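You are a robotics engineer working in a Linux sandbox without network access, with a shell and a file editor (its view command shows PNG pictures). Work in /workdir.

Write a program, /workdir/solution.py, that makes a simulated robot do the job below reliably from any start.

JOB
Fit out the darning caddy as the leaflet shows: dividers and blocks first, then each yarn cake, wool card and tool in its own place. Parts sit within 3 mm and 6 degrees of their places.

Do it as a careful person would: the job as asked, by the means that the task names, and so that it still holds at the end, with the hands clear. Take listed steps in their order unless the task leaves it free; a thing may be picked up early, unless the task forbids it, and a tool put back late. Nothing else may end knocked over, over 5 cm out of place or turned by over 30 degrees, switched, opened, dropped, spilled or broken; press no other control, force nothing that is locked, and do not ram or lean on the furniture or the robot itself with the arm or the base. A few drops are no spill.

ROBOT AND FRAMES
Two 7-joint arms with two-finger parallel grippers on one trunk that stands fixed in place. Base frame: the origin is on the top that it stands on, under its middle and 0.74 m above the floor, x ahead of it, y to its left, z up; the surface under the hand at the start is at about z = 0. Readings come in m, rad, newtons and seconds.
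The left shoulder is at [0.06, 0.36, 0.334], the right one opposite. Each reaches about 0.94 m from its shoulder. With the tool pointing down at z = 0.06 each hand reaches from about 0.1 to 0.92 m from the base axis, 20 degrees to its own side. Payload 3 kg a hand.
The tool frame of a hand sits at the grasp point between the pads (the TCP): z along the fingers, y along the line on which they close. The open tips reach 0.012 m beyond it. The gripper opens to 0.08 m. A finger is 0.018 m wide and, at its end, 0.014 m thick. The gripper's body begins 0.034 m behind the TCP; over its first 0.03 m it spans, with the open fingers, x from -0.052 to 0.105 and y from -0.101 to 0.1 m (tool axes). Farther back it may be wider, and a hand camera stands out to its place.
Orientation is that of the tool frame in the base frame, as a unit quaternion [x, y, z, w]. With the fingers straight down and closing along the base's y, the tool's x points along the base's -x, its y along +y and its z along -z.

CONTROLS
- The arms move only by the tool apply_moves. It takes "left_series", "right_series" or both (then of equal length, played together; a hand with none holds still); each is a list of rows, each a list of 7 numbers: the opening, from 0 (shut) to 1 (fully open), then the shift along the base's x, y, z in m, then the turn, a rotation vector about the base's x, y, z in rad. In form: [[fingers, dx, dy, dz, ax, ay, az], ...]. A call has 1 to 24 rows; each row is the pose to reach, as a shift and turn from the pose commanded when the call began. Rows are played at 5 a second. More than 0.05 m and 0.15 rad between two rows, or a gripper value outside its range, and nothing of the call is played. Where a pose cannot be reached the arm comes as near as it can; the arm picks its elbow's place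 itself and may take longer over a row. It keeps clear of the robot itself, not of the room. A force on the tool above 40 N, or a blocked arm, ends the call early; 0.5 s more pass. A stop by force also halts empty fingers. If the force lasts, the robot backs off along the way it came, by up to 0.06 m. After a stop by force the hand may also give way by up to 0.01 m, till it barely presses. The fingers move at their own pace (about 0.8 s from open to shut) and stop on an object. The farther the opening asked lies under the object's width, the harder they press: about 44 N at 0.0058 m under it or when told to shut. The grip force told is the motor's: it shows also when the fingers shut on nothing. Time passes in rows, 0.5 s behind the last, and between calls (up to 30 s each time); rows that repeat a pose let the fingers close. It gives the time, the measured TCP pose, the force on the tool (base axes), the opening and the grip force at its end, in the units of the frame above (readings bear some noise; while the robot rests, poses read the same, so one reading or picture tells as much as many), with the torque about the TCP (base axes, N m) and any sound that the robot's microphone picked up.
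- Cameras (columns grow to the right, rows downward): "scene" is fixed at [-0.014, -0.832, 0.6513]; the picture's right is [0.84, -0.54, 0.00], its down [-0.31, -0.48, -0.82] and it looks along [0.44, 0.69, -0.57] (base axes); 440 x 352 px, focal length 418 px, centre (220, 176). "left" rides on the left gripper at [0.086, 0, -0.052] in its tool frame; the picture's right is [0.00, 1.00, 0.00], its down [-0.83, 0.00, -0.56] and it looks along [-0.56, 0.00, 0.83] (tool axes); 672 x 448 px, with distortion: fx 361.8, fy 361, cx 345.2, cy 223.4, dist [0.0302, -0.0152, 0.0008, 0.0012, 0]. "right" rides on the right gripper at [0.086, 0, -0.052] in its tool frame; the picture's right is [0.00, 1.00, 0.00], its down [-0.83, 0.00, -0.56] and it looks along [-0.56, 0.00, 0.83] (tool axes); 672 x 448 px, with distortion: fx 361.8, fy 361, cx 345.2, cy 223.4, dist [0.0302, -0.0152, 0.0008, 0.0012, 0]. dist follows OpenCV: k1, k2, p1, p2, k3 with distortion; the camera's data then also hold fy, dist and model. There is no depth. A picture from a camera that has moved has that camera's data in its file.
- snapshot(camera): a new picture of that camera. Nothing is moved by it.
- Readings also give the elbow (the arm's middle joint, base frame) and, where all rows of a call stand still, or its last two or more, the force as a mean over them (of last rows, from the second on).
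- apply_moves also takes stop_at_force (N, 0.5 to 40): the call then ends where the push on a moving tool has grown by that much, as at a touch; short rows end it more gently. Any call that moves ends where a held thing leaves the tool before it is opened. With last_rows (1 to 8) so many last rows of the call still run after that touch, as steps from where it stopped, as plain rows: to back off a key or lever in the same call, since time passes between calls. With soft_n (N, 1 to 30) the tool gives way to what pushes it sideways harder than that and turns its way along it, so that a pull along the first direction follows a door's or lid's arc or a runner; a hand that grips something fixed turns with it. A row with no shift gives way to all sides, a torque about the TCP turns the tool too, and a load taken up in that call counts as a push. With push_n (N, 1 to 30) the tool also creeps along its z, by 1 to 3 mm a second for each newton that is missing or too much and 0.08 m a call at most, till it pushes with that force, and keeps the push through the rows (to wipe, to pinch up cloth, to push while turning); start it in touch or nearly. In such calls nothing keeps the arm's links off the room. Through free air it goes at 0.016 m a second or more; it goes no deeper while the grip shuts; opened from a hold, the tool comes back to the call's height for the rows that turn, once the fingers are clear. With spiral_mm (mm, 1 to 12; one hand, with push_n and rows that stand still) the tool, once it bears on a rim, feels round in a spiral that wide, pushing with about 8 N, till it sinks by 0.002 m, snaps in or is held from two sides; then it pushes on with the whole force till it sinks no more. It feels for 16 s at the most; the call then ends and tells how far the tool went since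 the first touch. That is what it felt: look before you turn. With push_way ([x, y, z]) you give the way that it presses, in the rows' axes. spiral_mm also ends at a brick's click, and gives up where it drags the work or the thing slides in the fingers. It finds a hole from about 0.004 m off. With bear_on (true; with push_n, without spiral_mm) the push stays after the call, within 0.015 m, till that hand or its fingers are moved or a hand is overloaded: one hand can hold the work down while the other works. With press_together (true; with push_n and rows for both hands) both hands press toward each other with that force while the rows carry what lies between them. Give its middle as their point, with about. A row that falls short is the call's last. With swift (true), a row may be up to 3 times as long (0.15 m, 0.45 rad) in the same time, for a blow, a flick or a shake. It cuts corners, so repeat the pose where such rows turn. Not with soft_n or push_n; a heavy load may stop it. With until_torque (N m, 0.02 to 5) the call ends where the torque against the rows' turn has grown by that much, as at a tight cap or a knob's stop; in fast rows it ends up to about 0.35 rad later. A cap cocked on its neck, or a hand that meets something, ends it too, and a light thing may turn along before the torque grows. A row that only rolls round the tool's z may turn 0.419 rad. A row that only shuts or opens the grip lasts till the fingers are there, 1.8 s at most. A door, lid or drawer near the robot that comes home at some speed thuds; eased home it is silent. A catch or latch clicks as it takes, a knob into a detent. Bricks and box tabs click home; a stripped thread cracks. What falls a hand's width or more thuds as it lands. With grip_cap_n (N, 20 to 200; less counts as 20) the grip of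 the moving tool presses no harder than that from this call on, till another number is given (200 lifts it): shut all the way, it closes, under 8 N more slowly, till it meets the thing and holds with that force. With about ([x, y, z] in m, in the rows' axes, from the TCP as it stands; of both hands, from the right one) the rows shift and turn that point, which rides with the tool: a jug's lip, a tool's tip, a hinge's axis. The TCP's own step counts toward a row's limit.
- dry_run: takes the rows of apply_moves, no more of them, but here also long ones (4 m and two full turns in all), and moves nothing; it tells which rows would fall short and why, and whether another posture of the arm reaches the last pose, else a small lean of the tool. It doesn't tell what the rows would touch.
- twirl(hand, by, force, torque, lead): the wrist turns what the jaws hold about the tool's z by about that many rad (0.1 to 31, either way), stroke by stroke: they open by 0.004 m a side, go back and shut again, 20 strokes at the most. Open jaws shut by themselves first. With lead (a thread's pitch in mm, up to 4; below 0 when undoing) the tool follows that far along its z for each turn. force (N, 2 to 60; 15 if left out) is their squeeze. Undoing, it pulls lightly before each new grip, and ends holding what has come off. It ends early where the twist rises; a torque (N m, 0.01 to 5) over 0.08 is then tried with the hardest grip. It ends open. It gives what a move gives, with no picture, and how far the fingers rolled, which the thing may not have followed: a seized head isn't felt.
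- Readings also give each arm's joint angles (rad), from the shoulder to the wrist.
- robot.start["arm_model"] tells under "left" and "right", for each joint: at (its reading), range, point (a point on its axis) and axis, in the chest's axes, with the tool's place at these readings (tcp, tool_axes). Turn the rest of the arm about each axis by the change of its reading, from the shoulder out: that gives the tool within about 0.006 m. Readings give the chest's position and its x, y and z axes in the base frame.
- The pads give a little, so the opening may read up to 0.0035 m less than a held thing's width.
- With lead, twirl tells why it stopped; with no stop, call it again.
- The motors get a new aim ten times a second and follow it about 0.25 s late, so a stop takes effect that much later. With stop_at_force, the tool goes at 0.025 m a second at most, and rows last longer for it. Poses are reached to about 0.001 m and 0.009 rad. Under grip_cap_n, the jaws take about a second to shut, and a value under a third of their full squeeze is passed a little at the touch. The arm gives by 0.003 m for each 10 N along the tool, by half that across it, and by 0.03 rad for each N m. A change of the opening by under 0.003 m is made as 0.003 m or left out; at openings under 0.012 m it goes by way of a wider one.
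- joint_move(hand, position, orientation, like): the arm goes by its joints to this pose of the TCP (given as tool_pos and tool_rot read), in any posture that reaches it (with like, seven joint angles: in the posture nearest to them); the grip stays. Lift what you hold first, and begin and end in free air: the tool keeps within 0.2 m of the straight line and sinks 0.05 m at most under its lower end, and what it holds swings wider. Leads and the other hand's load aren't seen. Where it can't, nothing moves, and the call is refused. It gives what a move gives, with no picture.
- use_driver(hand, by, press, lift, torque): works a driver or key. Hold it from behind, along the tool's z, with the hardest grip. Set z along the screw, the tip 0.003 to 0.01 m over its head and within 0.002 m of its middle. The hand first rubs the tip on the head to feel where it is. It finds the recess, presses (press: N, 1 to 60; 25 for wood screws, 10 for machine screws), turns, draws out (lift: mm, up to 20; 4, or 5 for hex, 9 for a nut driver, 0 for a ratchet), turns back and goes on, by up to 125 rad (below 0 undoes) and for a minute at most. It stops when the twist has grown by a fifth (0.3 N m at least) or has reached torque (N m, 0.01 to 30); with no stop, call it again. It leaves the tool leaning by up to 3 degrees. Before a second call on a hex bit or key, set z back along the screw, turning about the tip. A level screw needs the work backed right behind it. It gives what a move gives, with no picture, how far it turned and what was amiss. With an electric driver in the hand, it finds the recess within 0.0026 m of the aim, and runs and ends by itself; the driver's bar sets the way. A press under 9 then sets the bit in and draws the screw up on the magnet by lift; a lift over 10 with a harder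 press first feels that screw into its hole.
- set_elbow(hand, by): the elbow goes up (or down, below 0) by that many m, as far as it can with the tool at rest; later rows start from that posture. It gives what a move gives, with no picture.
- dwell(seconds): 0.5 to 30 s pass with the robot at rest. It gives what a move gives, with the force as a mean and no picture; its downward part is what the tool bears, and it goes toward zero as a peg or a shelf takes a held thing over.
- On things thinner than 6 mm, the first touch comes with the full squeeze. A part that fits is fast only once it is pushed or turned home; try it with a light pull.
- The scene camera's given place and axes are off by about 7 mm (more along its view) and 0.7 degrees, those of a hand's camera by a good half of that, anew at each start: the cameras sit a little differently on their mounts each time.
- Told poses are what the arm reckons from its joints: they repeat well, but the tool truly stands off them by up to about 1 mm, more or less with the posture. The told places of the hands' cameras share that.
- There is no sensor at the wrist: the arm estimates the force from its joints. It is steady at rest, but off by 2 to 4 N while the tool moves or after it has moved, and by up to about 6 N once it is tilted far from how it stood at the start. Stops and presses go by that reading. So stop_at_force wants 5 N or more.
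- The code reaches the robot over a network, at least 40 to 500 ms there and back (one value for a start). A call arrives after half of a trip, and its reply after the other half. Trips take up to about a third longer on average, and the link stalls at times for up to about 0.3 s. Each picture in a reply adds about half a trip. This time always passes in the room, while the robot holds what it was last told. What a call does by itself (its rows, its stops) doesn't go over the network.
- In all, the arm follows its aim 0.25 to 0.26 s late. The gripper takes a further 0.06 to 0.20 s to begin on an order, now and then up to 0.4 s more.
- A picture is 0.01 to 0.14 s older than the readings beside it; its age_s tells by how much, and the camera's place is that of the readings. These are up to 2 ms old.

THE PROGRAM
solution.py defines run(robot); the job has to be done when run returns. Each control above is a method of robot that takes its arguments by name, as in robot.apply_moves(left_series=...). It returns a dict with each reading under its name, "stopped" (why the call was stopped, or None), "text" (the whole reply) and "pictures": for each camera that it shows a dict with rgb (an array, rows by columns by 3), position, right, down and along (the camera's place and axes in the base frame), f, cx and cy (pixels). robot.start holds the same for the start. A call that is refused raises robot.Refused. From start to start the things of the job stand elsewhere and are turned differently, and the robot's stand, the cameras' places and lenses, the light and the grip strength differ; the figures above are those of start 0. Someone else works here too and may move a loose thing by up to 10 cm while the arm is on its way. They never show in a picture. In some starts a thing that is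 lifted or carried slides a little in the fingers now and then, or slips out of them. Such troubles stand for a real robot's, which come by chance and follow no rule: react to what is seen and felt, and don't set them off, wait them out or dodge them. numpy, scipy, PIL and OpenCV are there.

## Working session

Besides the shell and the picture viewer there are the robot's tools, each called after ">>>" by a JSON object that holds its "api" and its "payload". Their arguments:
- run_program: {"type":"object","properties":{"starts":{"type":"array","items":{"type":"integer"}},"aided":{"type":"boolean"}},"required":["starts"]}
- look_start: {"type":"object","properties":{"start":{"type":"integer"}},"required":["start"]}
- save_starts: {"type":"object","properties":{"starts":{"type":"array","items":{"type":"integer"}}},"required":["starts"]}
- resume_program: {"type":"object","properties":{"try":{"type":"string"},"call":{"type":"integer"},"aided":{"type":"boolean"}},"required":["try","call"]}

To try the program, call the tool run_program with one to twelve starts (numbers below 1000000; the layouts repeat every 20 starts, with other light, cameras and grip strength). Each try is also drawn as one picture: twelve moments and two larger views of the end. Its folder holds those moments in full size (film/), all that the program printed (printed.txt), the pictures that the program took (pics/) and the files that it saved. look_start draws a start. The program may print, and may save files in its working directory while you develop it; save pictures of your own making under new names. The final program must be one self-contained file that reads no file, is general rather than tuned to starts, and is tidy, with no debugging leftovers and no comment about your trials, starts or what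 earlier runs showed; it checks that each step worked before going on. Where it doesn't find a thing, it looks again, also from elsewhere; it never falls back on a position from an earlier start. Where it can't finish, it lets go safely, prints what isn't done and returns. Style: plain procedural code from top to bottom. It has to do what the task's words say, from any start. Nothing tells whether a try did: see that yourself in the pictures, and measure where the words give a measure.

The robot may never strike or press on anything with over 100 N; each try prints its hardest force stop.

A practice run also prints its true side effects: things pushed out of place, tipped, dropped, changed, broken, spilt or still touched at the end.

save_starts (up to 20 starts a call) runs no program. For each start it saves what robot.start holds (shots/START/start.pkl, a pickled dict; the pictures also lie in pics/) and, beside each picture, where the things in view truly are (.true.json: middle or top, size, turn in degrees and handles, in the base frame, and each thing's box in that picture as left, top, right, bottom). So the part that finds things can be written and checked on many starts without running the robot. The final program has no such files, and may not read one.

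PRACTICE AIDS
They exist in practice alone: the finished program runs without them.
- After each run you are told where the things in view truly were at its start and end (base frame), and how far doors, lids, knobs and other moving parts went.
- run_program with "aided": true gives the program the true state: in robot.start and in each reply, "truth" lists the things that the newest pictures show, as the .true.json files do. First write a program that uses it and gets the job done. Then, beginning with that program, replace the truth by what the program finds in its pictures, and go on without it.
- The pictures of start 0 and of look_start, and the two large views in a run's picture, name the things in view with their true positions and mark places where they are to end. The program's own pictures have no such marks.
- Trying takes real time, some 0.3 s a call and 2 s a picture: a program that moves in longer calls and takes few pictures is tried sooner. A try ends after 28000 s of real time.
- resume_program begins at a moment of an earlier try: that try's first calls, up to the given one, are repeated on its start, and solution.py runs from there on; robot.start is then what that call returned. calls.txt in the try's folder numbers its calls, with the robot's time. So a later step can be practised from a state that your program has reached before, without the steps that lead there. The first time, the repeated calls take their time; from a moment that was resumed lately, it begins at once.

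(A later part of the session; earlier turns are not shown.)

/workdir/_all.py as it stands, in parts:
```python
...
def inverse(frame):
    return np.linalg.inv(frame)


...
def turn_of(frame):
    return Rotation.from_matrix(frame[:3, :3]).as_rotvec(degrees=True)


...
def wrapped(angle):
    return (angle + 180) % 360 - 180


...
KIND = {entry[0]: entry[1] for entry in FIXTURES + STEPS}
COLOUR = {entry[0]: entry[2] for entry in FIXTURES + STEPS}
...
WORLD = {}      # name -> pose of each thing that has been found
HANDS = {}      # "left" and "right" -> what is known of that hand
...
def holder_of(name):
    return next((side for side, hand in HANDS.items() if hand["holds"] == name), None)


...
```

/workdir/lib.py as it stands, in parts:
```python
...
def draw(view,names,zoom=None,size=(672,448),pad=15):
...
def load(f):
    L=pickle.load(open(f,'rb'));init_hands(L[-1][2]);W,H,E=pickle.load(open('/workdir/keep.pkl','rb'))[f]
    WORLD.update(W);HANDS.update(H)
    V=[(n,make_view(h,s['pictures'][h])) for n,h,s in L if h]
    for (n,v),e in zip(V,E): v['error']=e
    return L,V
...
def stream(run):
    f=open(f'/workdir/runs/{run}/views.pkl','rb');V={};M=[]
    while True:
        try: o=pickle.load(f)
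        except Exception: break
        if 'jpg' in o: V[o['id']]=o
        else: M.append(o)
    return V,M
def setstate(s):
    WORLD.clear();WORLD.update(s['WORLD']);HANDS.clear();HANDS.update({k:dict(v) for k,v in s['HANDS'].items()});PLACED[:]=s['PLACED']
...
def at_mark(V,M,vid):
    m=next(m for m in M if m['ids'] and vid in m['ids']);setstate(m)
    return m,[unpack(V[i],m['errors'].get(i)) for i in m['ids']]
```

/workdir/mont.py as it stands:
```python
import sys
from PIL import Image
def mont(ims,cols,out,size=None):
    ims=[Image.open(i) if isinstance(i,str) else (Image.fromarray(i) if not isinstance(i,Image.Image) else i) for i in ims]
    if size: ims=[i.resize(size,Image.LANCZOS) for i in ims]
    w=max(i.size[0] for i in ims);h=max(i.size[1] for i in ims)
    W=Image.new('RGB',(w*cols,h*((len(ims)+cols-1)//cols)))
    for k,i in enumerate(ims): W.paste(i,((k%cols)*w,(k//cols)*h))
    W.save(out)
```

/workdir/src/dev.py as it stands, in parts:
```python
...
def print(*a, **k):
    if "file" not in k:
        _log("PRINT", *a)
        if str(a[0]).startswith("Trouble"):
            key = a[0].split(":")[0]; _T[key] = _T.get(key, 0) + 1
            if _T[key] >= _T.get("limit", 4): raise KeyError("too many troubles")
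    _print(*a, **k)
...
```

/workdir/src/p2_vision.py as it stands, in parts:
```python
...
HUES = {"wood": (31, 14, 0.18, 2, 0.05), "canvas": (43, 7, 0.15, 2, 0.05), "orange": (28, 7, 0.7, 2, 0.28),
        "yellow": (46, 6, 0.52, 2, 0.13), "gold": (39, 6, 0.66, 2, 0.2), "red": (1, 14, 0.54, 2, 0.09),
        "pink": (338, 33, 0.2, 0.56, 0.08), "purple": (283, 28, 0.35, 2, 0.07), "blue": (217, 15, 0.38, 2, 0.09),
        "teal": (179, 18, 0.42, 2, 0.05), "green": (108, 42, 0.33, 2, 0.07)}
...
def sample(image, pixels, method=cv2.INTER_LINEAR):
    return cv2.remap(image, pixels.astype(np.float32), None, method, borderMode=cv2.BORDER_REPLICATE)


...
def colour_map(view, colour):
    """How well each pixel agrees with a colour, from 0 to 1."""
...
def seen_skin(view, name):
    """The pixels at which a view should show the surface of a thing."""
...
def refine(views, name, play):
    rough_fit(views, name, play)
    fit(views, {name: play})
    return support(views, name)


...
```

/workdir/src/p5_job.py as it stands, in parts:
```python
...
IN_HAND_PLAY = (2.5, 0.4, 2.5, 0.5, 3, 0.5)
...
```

```bash
cd /workdir; grep "stand" runs/015_start9/trace.txt | head -3| cut -c1-150; sed -n '/PART green/,$p' runs/015_start6/trace.txt | grep "PLAN\|still\|find\|took\|reply" | cut -c1-230; grep -h "meas v" runs/015_start6/trace.txt | tail -4 | cut -c1-30; sed -n '/PART mushroom/,/PART green/p' runs/015_start7/trace.txt | grep "meas\|grasp\|still" | cut -c1-100;  grep -h "meas v" runs/015_start9/trace.txt | tail -3 | cut -c1-30
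```

```text
[57 111s]   find first stand True [474.7 -233.2 8.6 yaw -0.0 tilt 0.1] 0.89 v 0 6
[57 111s]   find second stand True [331.3 16.9 9.0 yaw -0.0 tilt 0.0] 0.87 v 0 6
[463 929s] PLAN green card [422.3 -286.9 12.8 yaw -89.6 tilt 1.9] right cost 0.4 open 27.0 rel 17.0 drop 0 final True grip [0.0, 0.0, 65.0] pitch 0 take [368.0, 12.0, 78.0, 34.0, 0.0, 0.0] leave [452.0, 59.0, 105.0, -14.0, 0.0, 1.
[466 934s]   still green card True [422.4 -287.0 12.8 yaw -93.1 tilt 3.1] v131 s=0.63
[470 943s]   took op 2.3
[474 950s]   reply dry_run left hand would fall short: row 20, 21, 22, 23, 24 (row 20: the arm would meet the other arm; short by 0.009 m and 1.117 rad; another posture of the arm reaches the last pose)
[475 950s]   reply dry_run left hand would fall short: row 22, 23, 24 (row 22: the arm would meet the other arm; short by 0.008 m and 1.082 rad; another posture of the arm reaches the last pose)
[476 950s]   reply dry_run left hand would fall short: row 23, 24 (row 23: the arm would meet the other arm; short by 0.008 m and 1.117 rad; another posture of the arm reaches the last pose)
[499 985s] PLAN pink card [422.4 -219.7 12.9 yaw -89.9 tilt 1.8] right cost 2.6 open 27.0 rel 12.5 drop 4 final True grip [0.0, 0.0, 65.0] pitch 0 take [387.0, 21.0, 78.0, 24.0, 0.0, -0.0] leave [443.0, 61.0, 105.0, -16.0, 0.0, 1.
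[502 992s]   still pink card True [420.9 -220.4 12.8 yaw -95.1 tilt 3.0] v141 s=0.47
[506 1002s]   took op 2.3
[539 1072s]   reply dry_run left hand would fall short: row 20, 21, 22, 23, 24 (row 20: the arm would meet the other arm; short by 0.009 m and 1.117 rad; another posture of the arm reaches the last pose)
[540 1072s]   reply dry_run left hand would fall short: row 23, 24 (row 23: the arm would meet the other arm; short by 0.008 m and 1.117 rad; another posture of the arm reaches the last pose)
[541 1072s]   reply dry_run left hand would fall short: row 22, 23, 24 (row 22: the arm would meet the other arm; short by 0.008 m and 1.1 rad; another posture of the arm reaches the last pose)
[514 1014s]   meas v143 s=0.21
[519 1020s]   meas v145 s=0.10
[547 1084s]   meas v151 s=0.31
[552 1091s]   meas v153 s=0.19
[360 645s]   still mushroom True [505.4 -387.1 9.1 yaw -0.6 tilt 0.1] v100 s=0.75
[374 670s]   grasp v102 s=0.38 moved [-4.8, -6.9, -10.0] [-2.8, 1.9, 0.2]
[374 670s]   meas v102 s=0.38 dx=-6.21 dy=[-6.53, -6.57] z=[33.5, 32.1] tilt=3.9 F=[-0.1, 0.0, 1.5] 
[379 674s]   meas v104 s=0.32 dx=0.28 dy=[-0.33, -0.33] z=[22.6, 22.6] tilt=0.2 F=[1.1, -0.4, 2.3] l
[383 678s]   meas v106 s=0.30 dx=-0.21 dy=[-0.2, -0.2] z=[18.1, 17.9] tilt=0.6 F=[1.6, -0.7, 2.1] la
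[390 687s]   meas v108 s=0.59 dx=2.43 dy=[-1.95, -1.95] z=[1.1, 1.3] tilt=0.7 F=[0.0, 1.0, 0.4] lag=
[394 694s]   still mushroom True [277.4 -28.3 17.9 yaw 59.9 tilt 0.7] v110 s=0.57
[403 705s]   grasp v112 s=0.61 moved [-0.3, -0.4, 0.7] [0.2, -0.5, 0.0]
[403 705s]   meas v112 s=0.61 dx=-0.04 dy=[-0.53, -0.54] z=[43.4, 43.7] tilt=0.6 F=[1.7, 0.0, 0.2] l
[408 711s]   meas v114 s=0.44 dx=0.31 dy=[0.51, 0.51] z=[23.5, 23.7] tilt=0.4 F=[1.0, -0.6, 0.7] lag
[412 715s]   meas v116 s=0.42 dx=0.38 dy=[1.2, 1.19] z=[18.6, 18.9] tilt=0.7 F=[1.9, 0.8, 1.2] lag=[
[419 724s]   meas v118 s=0.60 dx=-0.07 dy=[1.22, 1.22] z=[1.2, 1.4] tilt=0.6 F=[-0.2, 0.1, -0.2] lag
[596 1135s]   meas v166 s=0.17
[624 1200s]   meas v172 s=0.22
[629 1207s]   meas v174 s=0.16
```

```bash
cd /workdir; cat > t4.py <<'EOF'
from lib import *
out=[]
for run,ids in (('015_start6',(131,141,145)),('015_start9',(166,)),('015_start7',(102,104,108))):
    V,M=stream(run)
    for a in ids:
        m,vs=at_mark(V,M,a);name=m['tag'].split(' ',1)[1]
        out+=[draw(v,[name,'first stand','second stand'],[name],size=(400,320),pad=40) for v in vs]
mont(out,4,'v/a.png',(400,320))
EOF
python3 t4.py
```

```text
(no output)
```

View /workdir/v/a.png

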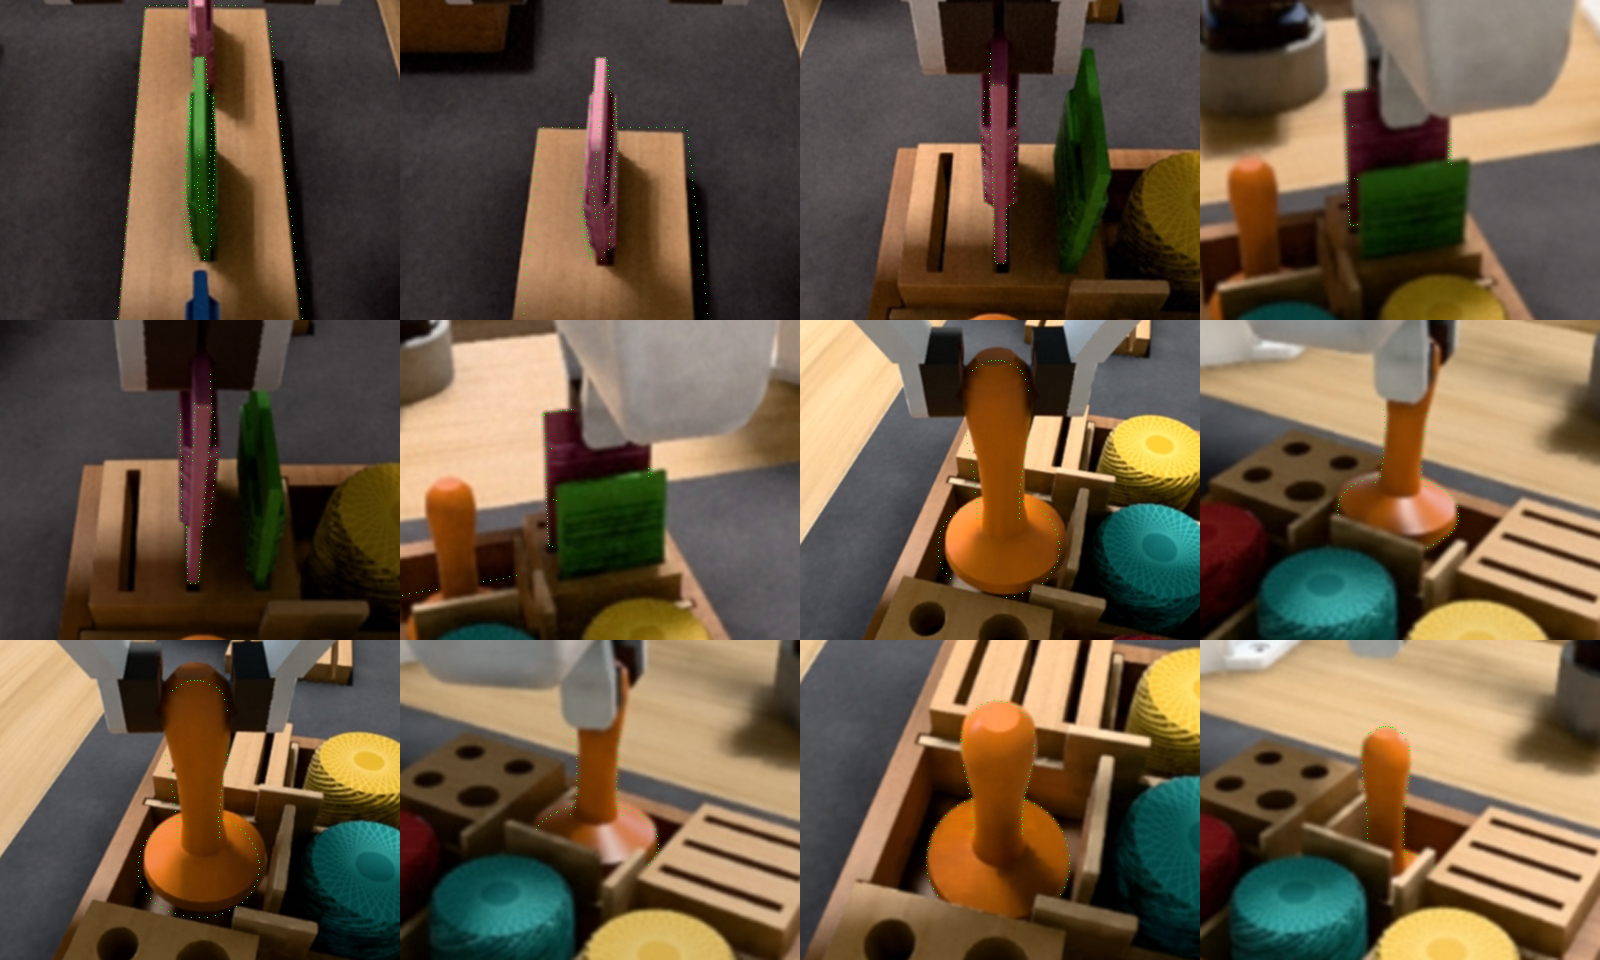

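```bash
cd /workdir; cat > t4.py <<'EOF'
from lib import *
out=[]
def hsv(v,px):
    c=sample(v['rgb'],px[None])[0]*HANDS[v['side']]['gains']/255
    h=cv2.cvtColor(c[None].astype(np.float32),cv2.COLOR_RGB2HSV)[0];h[:,2]*=h[:,1]
    return h
stats={}
for run in ('015_start6','015_start9','015_start7','014_start4'):
    V,M=stream(run)
    for m in M:
        if m['tag'].startswith('measure'):
            name=m['tag'].split(' ',1)[1]
            if COLOUR[name]=='wood':
                continue
            _,vs=at_mark(V,M,m['ids'][0])
            for v in vs:
                for nm in (name,'caddy','drilled block'):
                    px=seen_skin(v,nm)
                    if len(px): stats.setdefault((COLOUR[nm]+('' if KIND[nm]!='cake' else 'c'),run[-1],v['side'][0]),[]).append(hsv(v,px))
for k in sorted(stats):
    if k[0] in('pink','orange','wood','red','redc','white','gold','purple'):
        h=np.vstack(stats[k]);mid=HUES.get(k[0].rstrip('c'),(0,))[0];h[:,0]=wrapped(h[:,0]-mid)+mid
        print(k,len(h),'h',np.percentile(h[:,0],[10,50,90]).round(),'s',np.percentile(h[:,1],[10,50,90]),'c',np.percentile(h[:,2],[10,50,90]))
V,M=stream('015_start7')
m,vs=at_mark(V,M,102)
for v in vs: out+=[np.clip(v['rgb'],0,255).astype(np.uint8)[::-1,::-1],np.dstack([(colour_map(v,'orange')*255).astype(np.uint8)[::-1,::-1]]*3)]
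mont(out,2,'v/a.png',(560,373))
EOF
python3 t4.py
```

```text
('gold', '7', 'l') 586 h [32. 39. 44.] s [0.82 0.97 1.  ] c [0.29 0.39 0.46]
('gold', '7', 'r') 421 h [36. 40. 44.] s [0.78 0.91 0.98] c [0.31 0.41 0.48]
('orange', '4', 'l') 265 h [22. 27. 28.] s [0.62 0.94 1.  ] c [0.17 0.3  0.4 ]
('orange', '4', 'r') 702 h [24. 28. 30.] s [0.91 0.97 1.  ] c [0.18 0.35 0.57]
('orange', '6', 'l') 707 h [19. 27. 28.] s [0.58 0.93 0.99] c [0.22 0.38 0.53]
('orange', '6', 'r') 1233 h [24. 28. 29.] s [0.86 0.97 1.  ] c [0.2  0.41 0.62]
('orange', '7', 'l') 610 h [16. 26. 28.] s [0.44 0.91 0.99] c [0.27 0.42 0.55]
('orange', '7', 'r') 1067 h [26. 28. 30.] s [0.76 0.97 1.  ] c [0.27 0.47 0.69]
('orange', '9', 'l') 338 h [25. 27. 29.] s [0.76 0.94 0.99] c [0.26 0.44 0.63]
('orange', '9', 'r') 423 h [24. 28. 29.] s [0.88 0.98 1.  ] c [0.22 0.38 0.53]
('pink', '4', 'l') 109 h [338. 347. 369.] s [0.27 0.34 0.75] c [0.15 0.21 0.26]
('pink', '4', 'r') 112 h [334. 349. 355.] s [0.38 0.5  0.67] c [0.16 0.22 0.27]
('pink', '6', 'l') 457 h [342. 348. 431.] s [0.36 0.63 0.83] c [0.13 0.17 0.2 ]
('pink', '6', 'r') 105 h [336. 347. 352.] s [0.45 0.51 0.74] c [0.16 0.21 0.25]
('pink', '7', 'l') 347 h [338. 347. 463.] s [0.4  0.58 0.79] c [0.1  0.15 0.19]
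('pink', '7', 'r') 123 h [333. 346. 352.] s [0.4  0.49 0.77] c [0.16 0.22 0.26]
('pink', '9', 'l') 416 h [344. 350. 392.] s [0.39 0.64 0.85] c [0.11 0.2  0.23]
('pink', '9', 'r') 108 h [338. 348. 354.] s [0.46 0.51 0.72] c [0.13 0.2  0.22]
('purple', '7', 'l') 522 h [273. 282. 302.] s [0.64 0.8  0.87] c [0.13 0.22 0.27]
('purple', '7', 'r') 468 h [279. 284. 332.] s [0.37 0.79 0.92] c [0.09 0.16 0.24]
('red', '7', 'l') 180 h [-0.  7. 16.] s [0.66 0.91 0.98] c [0.29 0.38 0.49]
('red', '7', 'r') 195 h [-5.  1. 22.] s [0.62 0.86 0.94] c [0.37 0.53 0.71]
('redc', '4', 'l') 236 h [1. 5. 9.] s [0.68 0.92 0.99] c [0.12 0.21 0.42]
('redc', '4', 'r') 610 h [-1.  3.  8.] s [0.6  0.89 0.97] c [0.15 0.25 0.33]
('redc', '6', 'l') 486 h [-1.  1.  4.] s [0.83 0.91 0.97] c [0.12 0.23 0.3 ]
('redc', '6', 'r') 467 h [-0.  2.  6.] s [0.83 0.91 0.98] c [0.1  0.18 0.24]
('redc', '7', 'l') 465 h [-8. -2.  2.] s [0.76 0.89 0.97] c [0.07 0.21 0.29]
('redc', '7', 'r') 304 h [-2.  1.  5.] s [0.8  0.91 0.99] c [0.08 0.19 0.32]
('redc', '9', 'l') 507 h [-2.  1.  5.] s [0.8  0.9  0.96] c [0.12 0.23 0.34]
('redc', '9', 'r') 546 h [-0.  2.  6.] s [0.86 0.94 0.99] c [0.12 0.18 0.24]
('white', '7', 'l') 463 h [17. 31. 38.] s [0.04 0.11 0.25] c [0.02 0.05 0.08]
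('white', '7', 'r') 326 h [ 9. 31. 38.] s [0.03 0.11 0.25] c [0.01 0.05 0.08]
('wood', '4', 'l') 3135 h [25. 31. 33.] s [0.41 0.74 0.96] c [0.11 0.25 0.34]
('wood', '4', 'r') 2361 h [24. 31. 34.] s [0.36 0.61 0.98] c [0.1  0.24 0.32]
('wood', '6', 'l') 3497 h [25. 31. 33.] s [0.4  0.66 0.96] c [0.12 0.24 0.33]
('wood', '6', 'r') 3134 h [21. 31. 34.] s [0.37 0.71 0.96] c [0.09 0.22 0.28]
('wood', '7', 'l') 5471 h [25. 32. 34.] s [0.44 0.63 0.95] c [0.12 0.21 0.26]
('wood', '7', 'r') 5431 h [25. 32. 35.] s [0.4  0.74 0.97] c [0.11 0.23 0.28]
('wood', '9', 'l') 2448 h [26. 31. 33.] s [0.35 0.62 0.93] c [0.16 0.29 0.36]
('wood', '9', 'r') 2660 h [24. 30. 32.] s [0.35 0.66 0.98] c [0.1  0.22 0.29]
```

View /workdir/v/a.png

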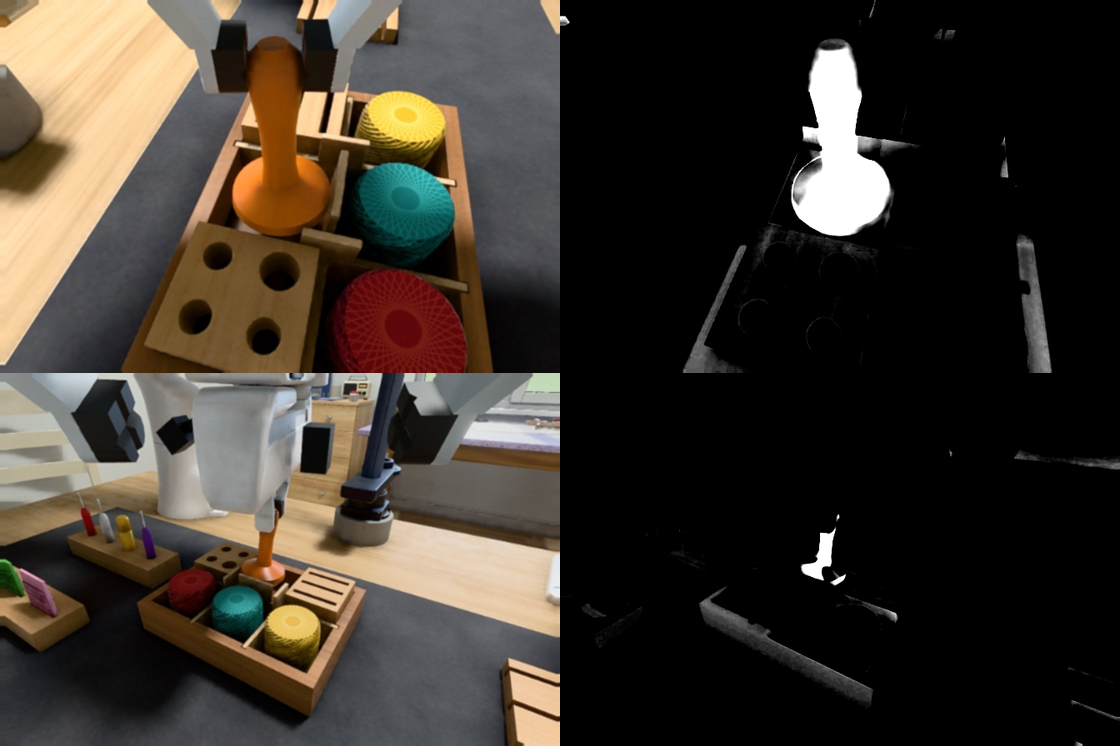

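```bash
cd /workdir; cat > t4.py <<'EOF'
from lib import *
for run,vid in (('015_start7',102),('015_start7',104),('015_start6',None),('015_start9',None)):
    V,M=stream(run)
    if vid is None: vid=next(m['ids'][0] for m in M if m['tag']=='measure mushroom')
    m,vs=at_mark(V,M,vid);name='mushroom'
    for play in (IN_HAND_PLAY,(2.5,1,2.5,0.5,3,0.5),(2.5,1,2.5,3,3,0.5),(6,1,6,3,4,0.5)):
        r=[]
        for k in range(3):
            setstate(m);h=HANDS[holder_of(name)];WORLD[name]=h['tool']@inverse(h['plan']['grip'])
            s=refine(vs,name,play);d=inverse(h['tool'])@WORLD[name]@h['plan']['grip']
            r.append(f"{s:.2f} {d[:3,3].round(1)} {turn_of(d).round(1)}")
        print(run,vid,play,*r,sep=' | ')
EOF
python3 t4.py
```

```text
015_start7 | 102 | (2.5, 0.4, 2.5, 0.5, 3, 0.5) | 0.24 [ 2.4 -0.2  3.2] [0.2 5.1 0.2] | 0.24 [ 2.7 -0.2  3.3] [0.4 4.8 0. ] | 0.25 [ 1.9 -0.2  3. ] [0.6 5.9 0. ]
015_start7 | 102 | (2.5, 1, 2.5, 0.5, 3, 0.5) | 0.37 [ 1.5 -1.9  2.3] [0.4 5.9 0.1] | 0.36 [ 1.3 -2.   2.2] [0.4 6.  0.2] | 0.36 [ 1.7 -1.6  2.4] [ 0.5  5.7 -0.3]
015_start7 | 102 | (2.5, 1, 2.5, 3, 3, 0.5) | 0.36 [ 1.4 -1.2  2.5] [1.1 6.  0. ] | 0.33 [ 2.5 -0.8  1.8] [2.5 4.  0.2] | 0.34 [ 2.2 -0.9  1.7] [2.3 4.3 0.1]
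015_start7 | 102 | (6, 1, 6, 3, 4, 0.5) | 0.54 [ 4.  -0.9  8.3] [3.1 2.9 0.2] | 0.56 [ 2.8 -0.9  7.7] [3.2 4.4 0.1] | 0.54 [ 2.8 -1.2  7.6] [ 2.9  4.5 -0.1]
015_start7 | 104 | (2.5, 0.4, 2.5, 0.5, 3, 0.5) | 0.22 [ 2.1 -0.2  3.1] [ 0.5  4.6 -0.1] | 0.19 [ 1.5 -0.3  2.2] [0.5 5.8 0.1] | 0.20 [ 1.3 -0.2  2.3] [0.6 6.2 0. ]
015_start7 | 104 | (2.5, 1, 2.5, 0.5, 3, 0.5) | 0.32 [ 1.3 -2.4  2.7] [ 0.5  4.8 -0.1] | 0.30 [ 0.9 -2.4  2. ] [ 0.5  5.8 -0.2] | 0.31 [ 1.  -2.3  2.1] [0.7 5.6 0.1]
015_start7 | 104 | (2.5, 1, 2.5, 3, 3, 0.5) | 0.31 [ 2.1 -0.6  2.8] [3.2 3.6 0.1] | 0.33 [ 2.5 -0.6  3.1] [3.4 2.9 0. ] | 0.34 [ 2.4 -1.1  3.1] [2.5 3.2 0. ]
015_start7 | 104 | (6, 1, 6, 3, 4, 0.5) | 0.51 [ 2.5 -1.2  7.9] [ 2.9  4.  -0.1] | 0.50 [ 2.6 -1.2  7.8] [ 2.9  4.  -0.1] | 0.51 [ 2.5 -1.   7.8] [ 3.1  4.  -0. ]
015_start6 | 109 | (2.5, 0.4, 2.5, 0.5, 3, 0.5) | 0.43 [ 1.5  0.4 -0.4] [ 0.1 -0.3 -0. ] | 0.43 [ 1.1  0.4 -0.2] [-0.2  0.2 -0. ] | 0.42 [ 1.5  0.4 -0.4] [ 0.1 -0.3  0. ]
015_start6 | 109 | (2.5, 1, 2.5, 0.5, 3, 0.5) | 0.61 [0.8 2.4 0. ] [-0.9 -0.  -0.3] | 0.61 [0.4 2.4 0.1] [-0.9  0.2 -0.3] | 0.45 [0.4 0.6 0.2] [-0.2  1.  -0.1]
015_start6 | 109 | (2.5, 1, 2.5, 3, 3, 0.5) | 0.62 [ 0.9  0.7 -0. ] [-2.7 -0.1  0. ] | 0.63 [0.6 0.8 0.1] [-2.6  0.   0. ] | 0.62 [ 0.9  0.7 -0. ] [-2.6 -0.1 -0. ]
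015_start6 | 109 | (6, 1, 6, 3, 4, 0.5) | 0.61 [ 1.4  0.7 -0.3] [-2.7 -0.4  0.1] | 0.62 [ 1.1  0.7 -0.1] [-2.6 -0.2 -0.1] | 0.61 [ 1.3  0.7 -0.2] [-2.7 -0.3 -0. ]
015_start9 | 144 | (2.5, 0.4, 2.5, 0.5, 3, 0.5) | 0.67 [0.4 0.2 0.8] [-0.3  0.6 -0.1] | 0.67 [0.4 0.2 0.8] [-0.3  0.6 -0.2] | 0.67 [0.4 0.2 0.8] [-0.3  0.6 -0. ]
015_start9 | 144 | (2.5, 1, 2.5, 0.5, 3, 0.5) | 0.67 [0.7 0.6 0.9] [ 0.   0.3 -0. ] | 0.66 [0.9 0.5 1.1] [-0.1  0.1  0.2] | 0.67 [0.6 0.4 0.9] [-0.2  0.4 -0.1]
015_start9 | 144 | (2.5, 1, 2.5, 3, 3, 0.5) | 0.67 [0.5 0.5 0.9] [-0.1  0.5 -0. ] | 0.67 [0.6 0.3 0.9] [-0.3  0.4  0. ] | 0.67 [0.6 0.6 1. ] [ 0.   0.3 -0.1]
015_start9 | 144 | (6, 1, 6, 3, 4, 0.5) | 0.66 [ 0.7 -0.2  0.9] [-0.7  0.2  0.1] | 0.65 [1.2 0.4 1.1] [-0.2 -0.3  0.1] | 0.67 [0.5 0.3 0.8] [-0.3  0.5  0. ]
```

```bash
cd /workdir; sed -n '/PART latch/,$p' runs/015_start7/trace.txt | grep "meas\|still" | cut -c1-200 | sed 's/ lag=.*op=/ op=/; s/ cad=[^g]*/ /; s/^\[[0-9 s]*\] *//'; cat > t4.py <<'EOF'
from lib import *
out=[]
V,M=stream('015_start7')
for name in ('latch hook','crochet hook','loom pick','needle case'):
    ms=[m for m in M if m['tag']=='measure '+name]
    st=[m for m in M if m['tag']=='still '+name]
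    for m in (st[0],ms[1]):
        m,vs=at_mark(V,M,m['ids'][0])
        out+=[draw(v,[name,'drilled block'],[name],size=(260,400),pad=14) for v in vs]
mont(out,6,'v/a.png',(260,400))
EOF
python3 t4.py
```

```text
still latch hook True [294.8 -293.6 13.3 yaw -0.8 tilt 0.8] v152 s=0.83
meas v154 s=0.69 dx=2.41 dy=[4.69, 4.69] z=[48.1, 48.1] tilt=0.5 F=[-0.3, 1.7, -0.4] op=10.9 gr=[-1.1, -1.8, 56.2]
meas v156 s=0.60 dx=0.16 dy=[0.49, 0.49] z=[26.1, 26.1] tilt=0.2 F=[-0.1, 1.8, 0.0] op=10.9 gr=[-0.8, -1.5, 56.6]
meas v158 s=0.58 dx=-0.21 dy=[0.28, 0.28] z=[27.1, 27.1] tilt=0.3 F=[-0.3, 2.3, -0.2] op=10.9 gr=[-0.8, -1.2, 56.4]
meas v160 s=0.51 dx=-0.04 dy=[0.15, 0.15] z=[20.5, 20.5] tilt=0.3 F=[-0.2, 2.1, 0.0] op=10.9 gr=[-1.2, -1.3, 56.4]
meas v162 s=0.77 dx=-0.12 dy=[-0.35, -0.35] z=[-0.3, -0.3] tilt=0.1 F=[-0.9, 1.6, -0.2] op=25.9 
still crochet hook True [295.4 -205.9 13.0 yaw 0.7 tilt 0.3] v164 s=0.77
meas v166 s=0.81 dx=-0.05 dy=[2.86, 2.85] z=[47.5, 47.6] tilt=1.0 F=[-0.7, -0.3, 0.8] op=10.9 gr=[-0.0, -0.6, 57.5]
meas v168 s=0.76 dx=0.97 dy=[-0.02, -0.02] z=[26.8, 26.8] tilt=0.1 F=[0.5, 0.7, -0.3] op=10.9 gr=[-0.2, -0.5, 57.5]
meas v170 s=0.74 dx=-0.77 dy=[-0.13, -0.13] z=[26.6, 26.6] tilt=0.2 F=[0.3, 1.3, 0.8] op=10.9 gr=[-0.2, -0.7, 57.2]
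meas v172 s=0.76 dx=0.27 dy=[-0.18, -0.18] z=[27.3, 27.3] tilt=0.2 F=[0.2, 2.1, 0.0] op=10.9 gr=[-0.0, -0.6, 57.2]
meas v174 s=0.76 dx=0.45 dy=[-0.18, -0.18] z=[21.7, 21.6] tilt=0.2 F=[-0.1, 2.1, -0.4] op=10.9 gr=[0.1, -0.4, 57.0]
meas v176 s=0.86 dx=0.00 dy=[0.15, 0.15] z=[-0.9, -0.9] tilt=0.4 F=[-1.0, 1.4, -0.1] op=25.9 
still loom pick True [297.0 -334.9 13.1 yaw -0.7 tilt 0.4] v178 s=0.72
meas v180 s=0.68 dx=-1.33 dy=[-1.28, -1.28] z=[47.8, 47.8] tilt=0.5 F=[-0.5, -0.1, 1.4] op=10.9 gr=[-0.3, -0.4, 56.7]
meas v182 s=0.37 dx=0.44 dy=[-0.14, -0.14] z=[27.1, 27.1] tilt=0.2 F=[-0.3, -0.5, 1.9] op=10.9 gr=[-0.0, -0.2, 57.1]
meas v184 s=0.22 dx=0.06 dy=[-0.36, -0.36] z=[20.9, 20.9] tilt=0.6 F=[-1.0, -0.2, 2.5] op=10.9 gr=[-0.8, -0.2, 56.8]
meas v186 s=0.76 dx=-0.04 dy=[-0.79, -0.79] z=[-0.5, -0.5] tilt=0.5 F=[0.2, 0.8, 1.5] op=25.9 
still needle case True [295.2 -248.6 12.7 yaw -0.8 tilt 0.1] v188 s=0.68
meas v190 s=0.69 dx=1.28 dy=[2.24, 2.24] z=[48.2, 48.2] tilt=0.5 F=[-0.6, 1.5, -1.6] op=15.4 gr=[0.1, 0.3, 62.3]
meas v192 s=0.73 dx=-0.71 dy=[-0.49, -0.49] z=[26.4, 26.4] tilt=0.1 F=[-1.0, 0.9, -1.3] op=15.4 gr=[0.1, 0.7, 62.9]
meas v194 s=0.70 dx=0.74 dy=[-0.02, -0.02] z=[27.4, 27.4] tilt=0.2 F=[-1.2, 1.7, -1.2] op=15.4 gr=[0.1, 0.6, 62.9]
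meas v196 s=0.73 dx=0.16 dy=[0.4, 0.4] z=[26.3, 26.3] tilt=0.2 F=[-0.4, 1.1, -0.4] op=15.4 gr=[-0.1, 0.6, 62.7]
meas v198 s=0.71 dx=-0.06 dy=[-0.15, -0.15] z=[21.3, 21.2] tilt=0.3 F=[-0.3, 1.5, -0.8] op=15.4 gr=[-0.2, 0.5, 62.8]
meas v200 s=0.73 dx=-0.32 dy=[0.05, 0.05] z=[-2.4, -2.4] tilt=0.3 F=[-0.5, 1.2, -1.0] op=30.4 
```

View /workdir/v/a.png

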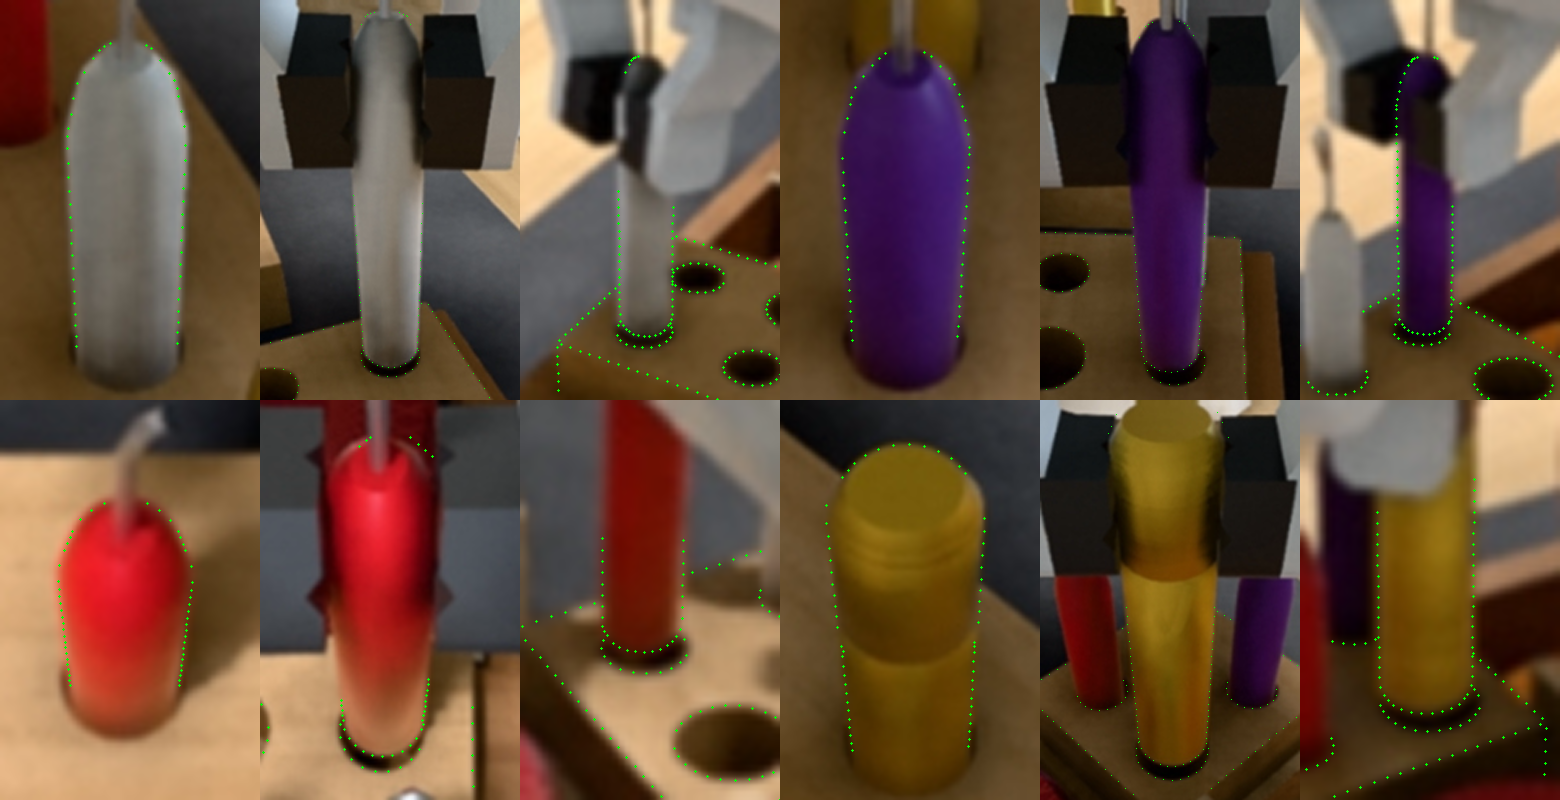

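```bash
cd /workdir; python3 - <<'EOF'
import json,glob
for f in glob.glob('shots/7/pics/*scene*.true.json'):
    d=json.load(open(f))
    for t in (d if isinstance(d,list) else d['things']):
        if any(k in str(t) for k in('hook','pick','needle','card','stand')): print({k:v for k,v in t.items() if k!='box'})
EOF
```

```text
{'name': 'darning wool card', 'centre': [0.424, -0.351, 0.044], 'size': [0.044, 0.007, 0.062], 'yaw': -90.0, 'tilt': 3, 'foot_top_z': [0.013, 0.075]}
{'name': 'darning wool card', 'centre': [0.424, -0.219, 0.044], 'size': [0.044, 0.007, 0.062], 'yaw': -90.0, 'tilt': 3, 'foot_top_z': [0.013, 0.075]}
{'name': 'darning wool card', 'centre': [0.424, -0.285, 0.044], 'size': [0.044, 0.007, 0.062], 'yaw': -90.0, 'tilt': 3, 'foot_top_z': [0.013, 0.075]}
{'name': 'short loom pick', 'centre': [0.295, -0.336, 0.058], 'size': [0.012, 0.012, 0.09], 'yaw': -90.0, 'tilt': 0, 'foot_top_z': [0.013, 0.103]}
{'name': 'short crochet hook', 'centre': [0.295, -0.204, 0.058], 'size': [0.012, 0.012, 0.09], 'yaw': -90.0, 'tilt': 0, 'foot_top_z': [0.013, 0.103]}
{'name': 'latch hook', 'centre': [0.295, -0.292, 0.058], 'size': [0.012, 0.012, 0.09], 'yaw': -90.0, 'tilt': 0, 'foot_top_z': [0.013, 0.103]}
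{'name': 'needle case', 'centre': [0.295, -0.248, 0.05], 'size': [0.016, 0.016, 0.073], 'yaw': -90.0, 'tilt': 0, 'foot_top_z': [0.013, 0.086]}
```

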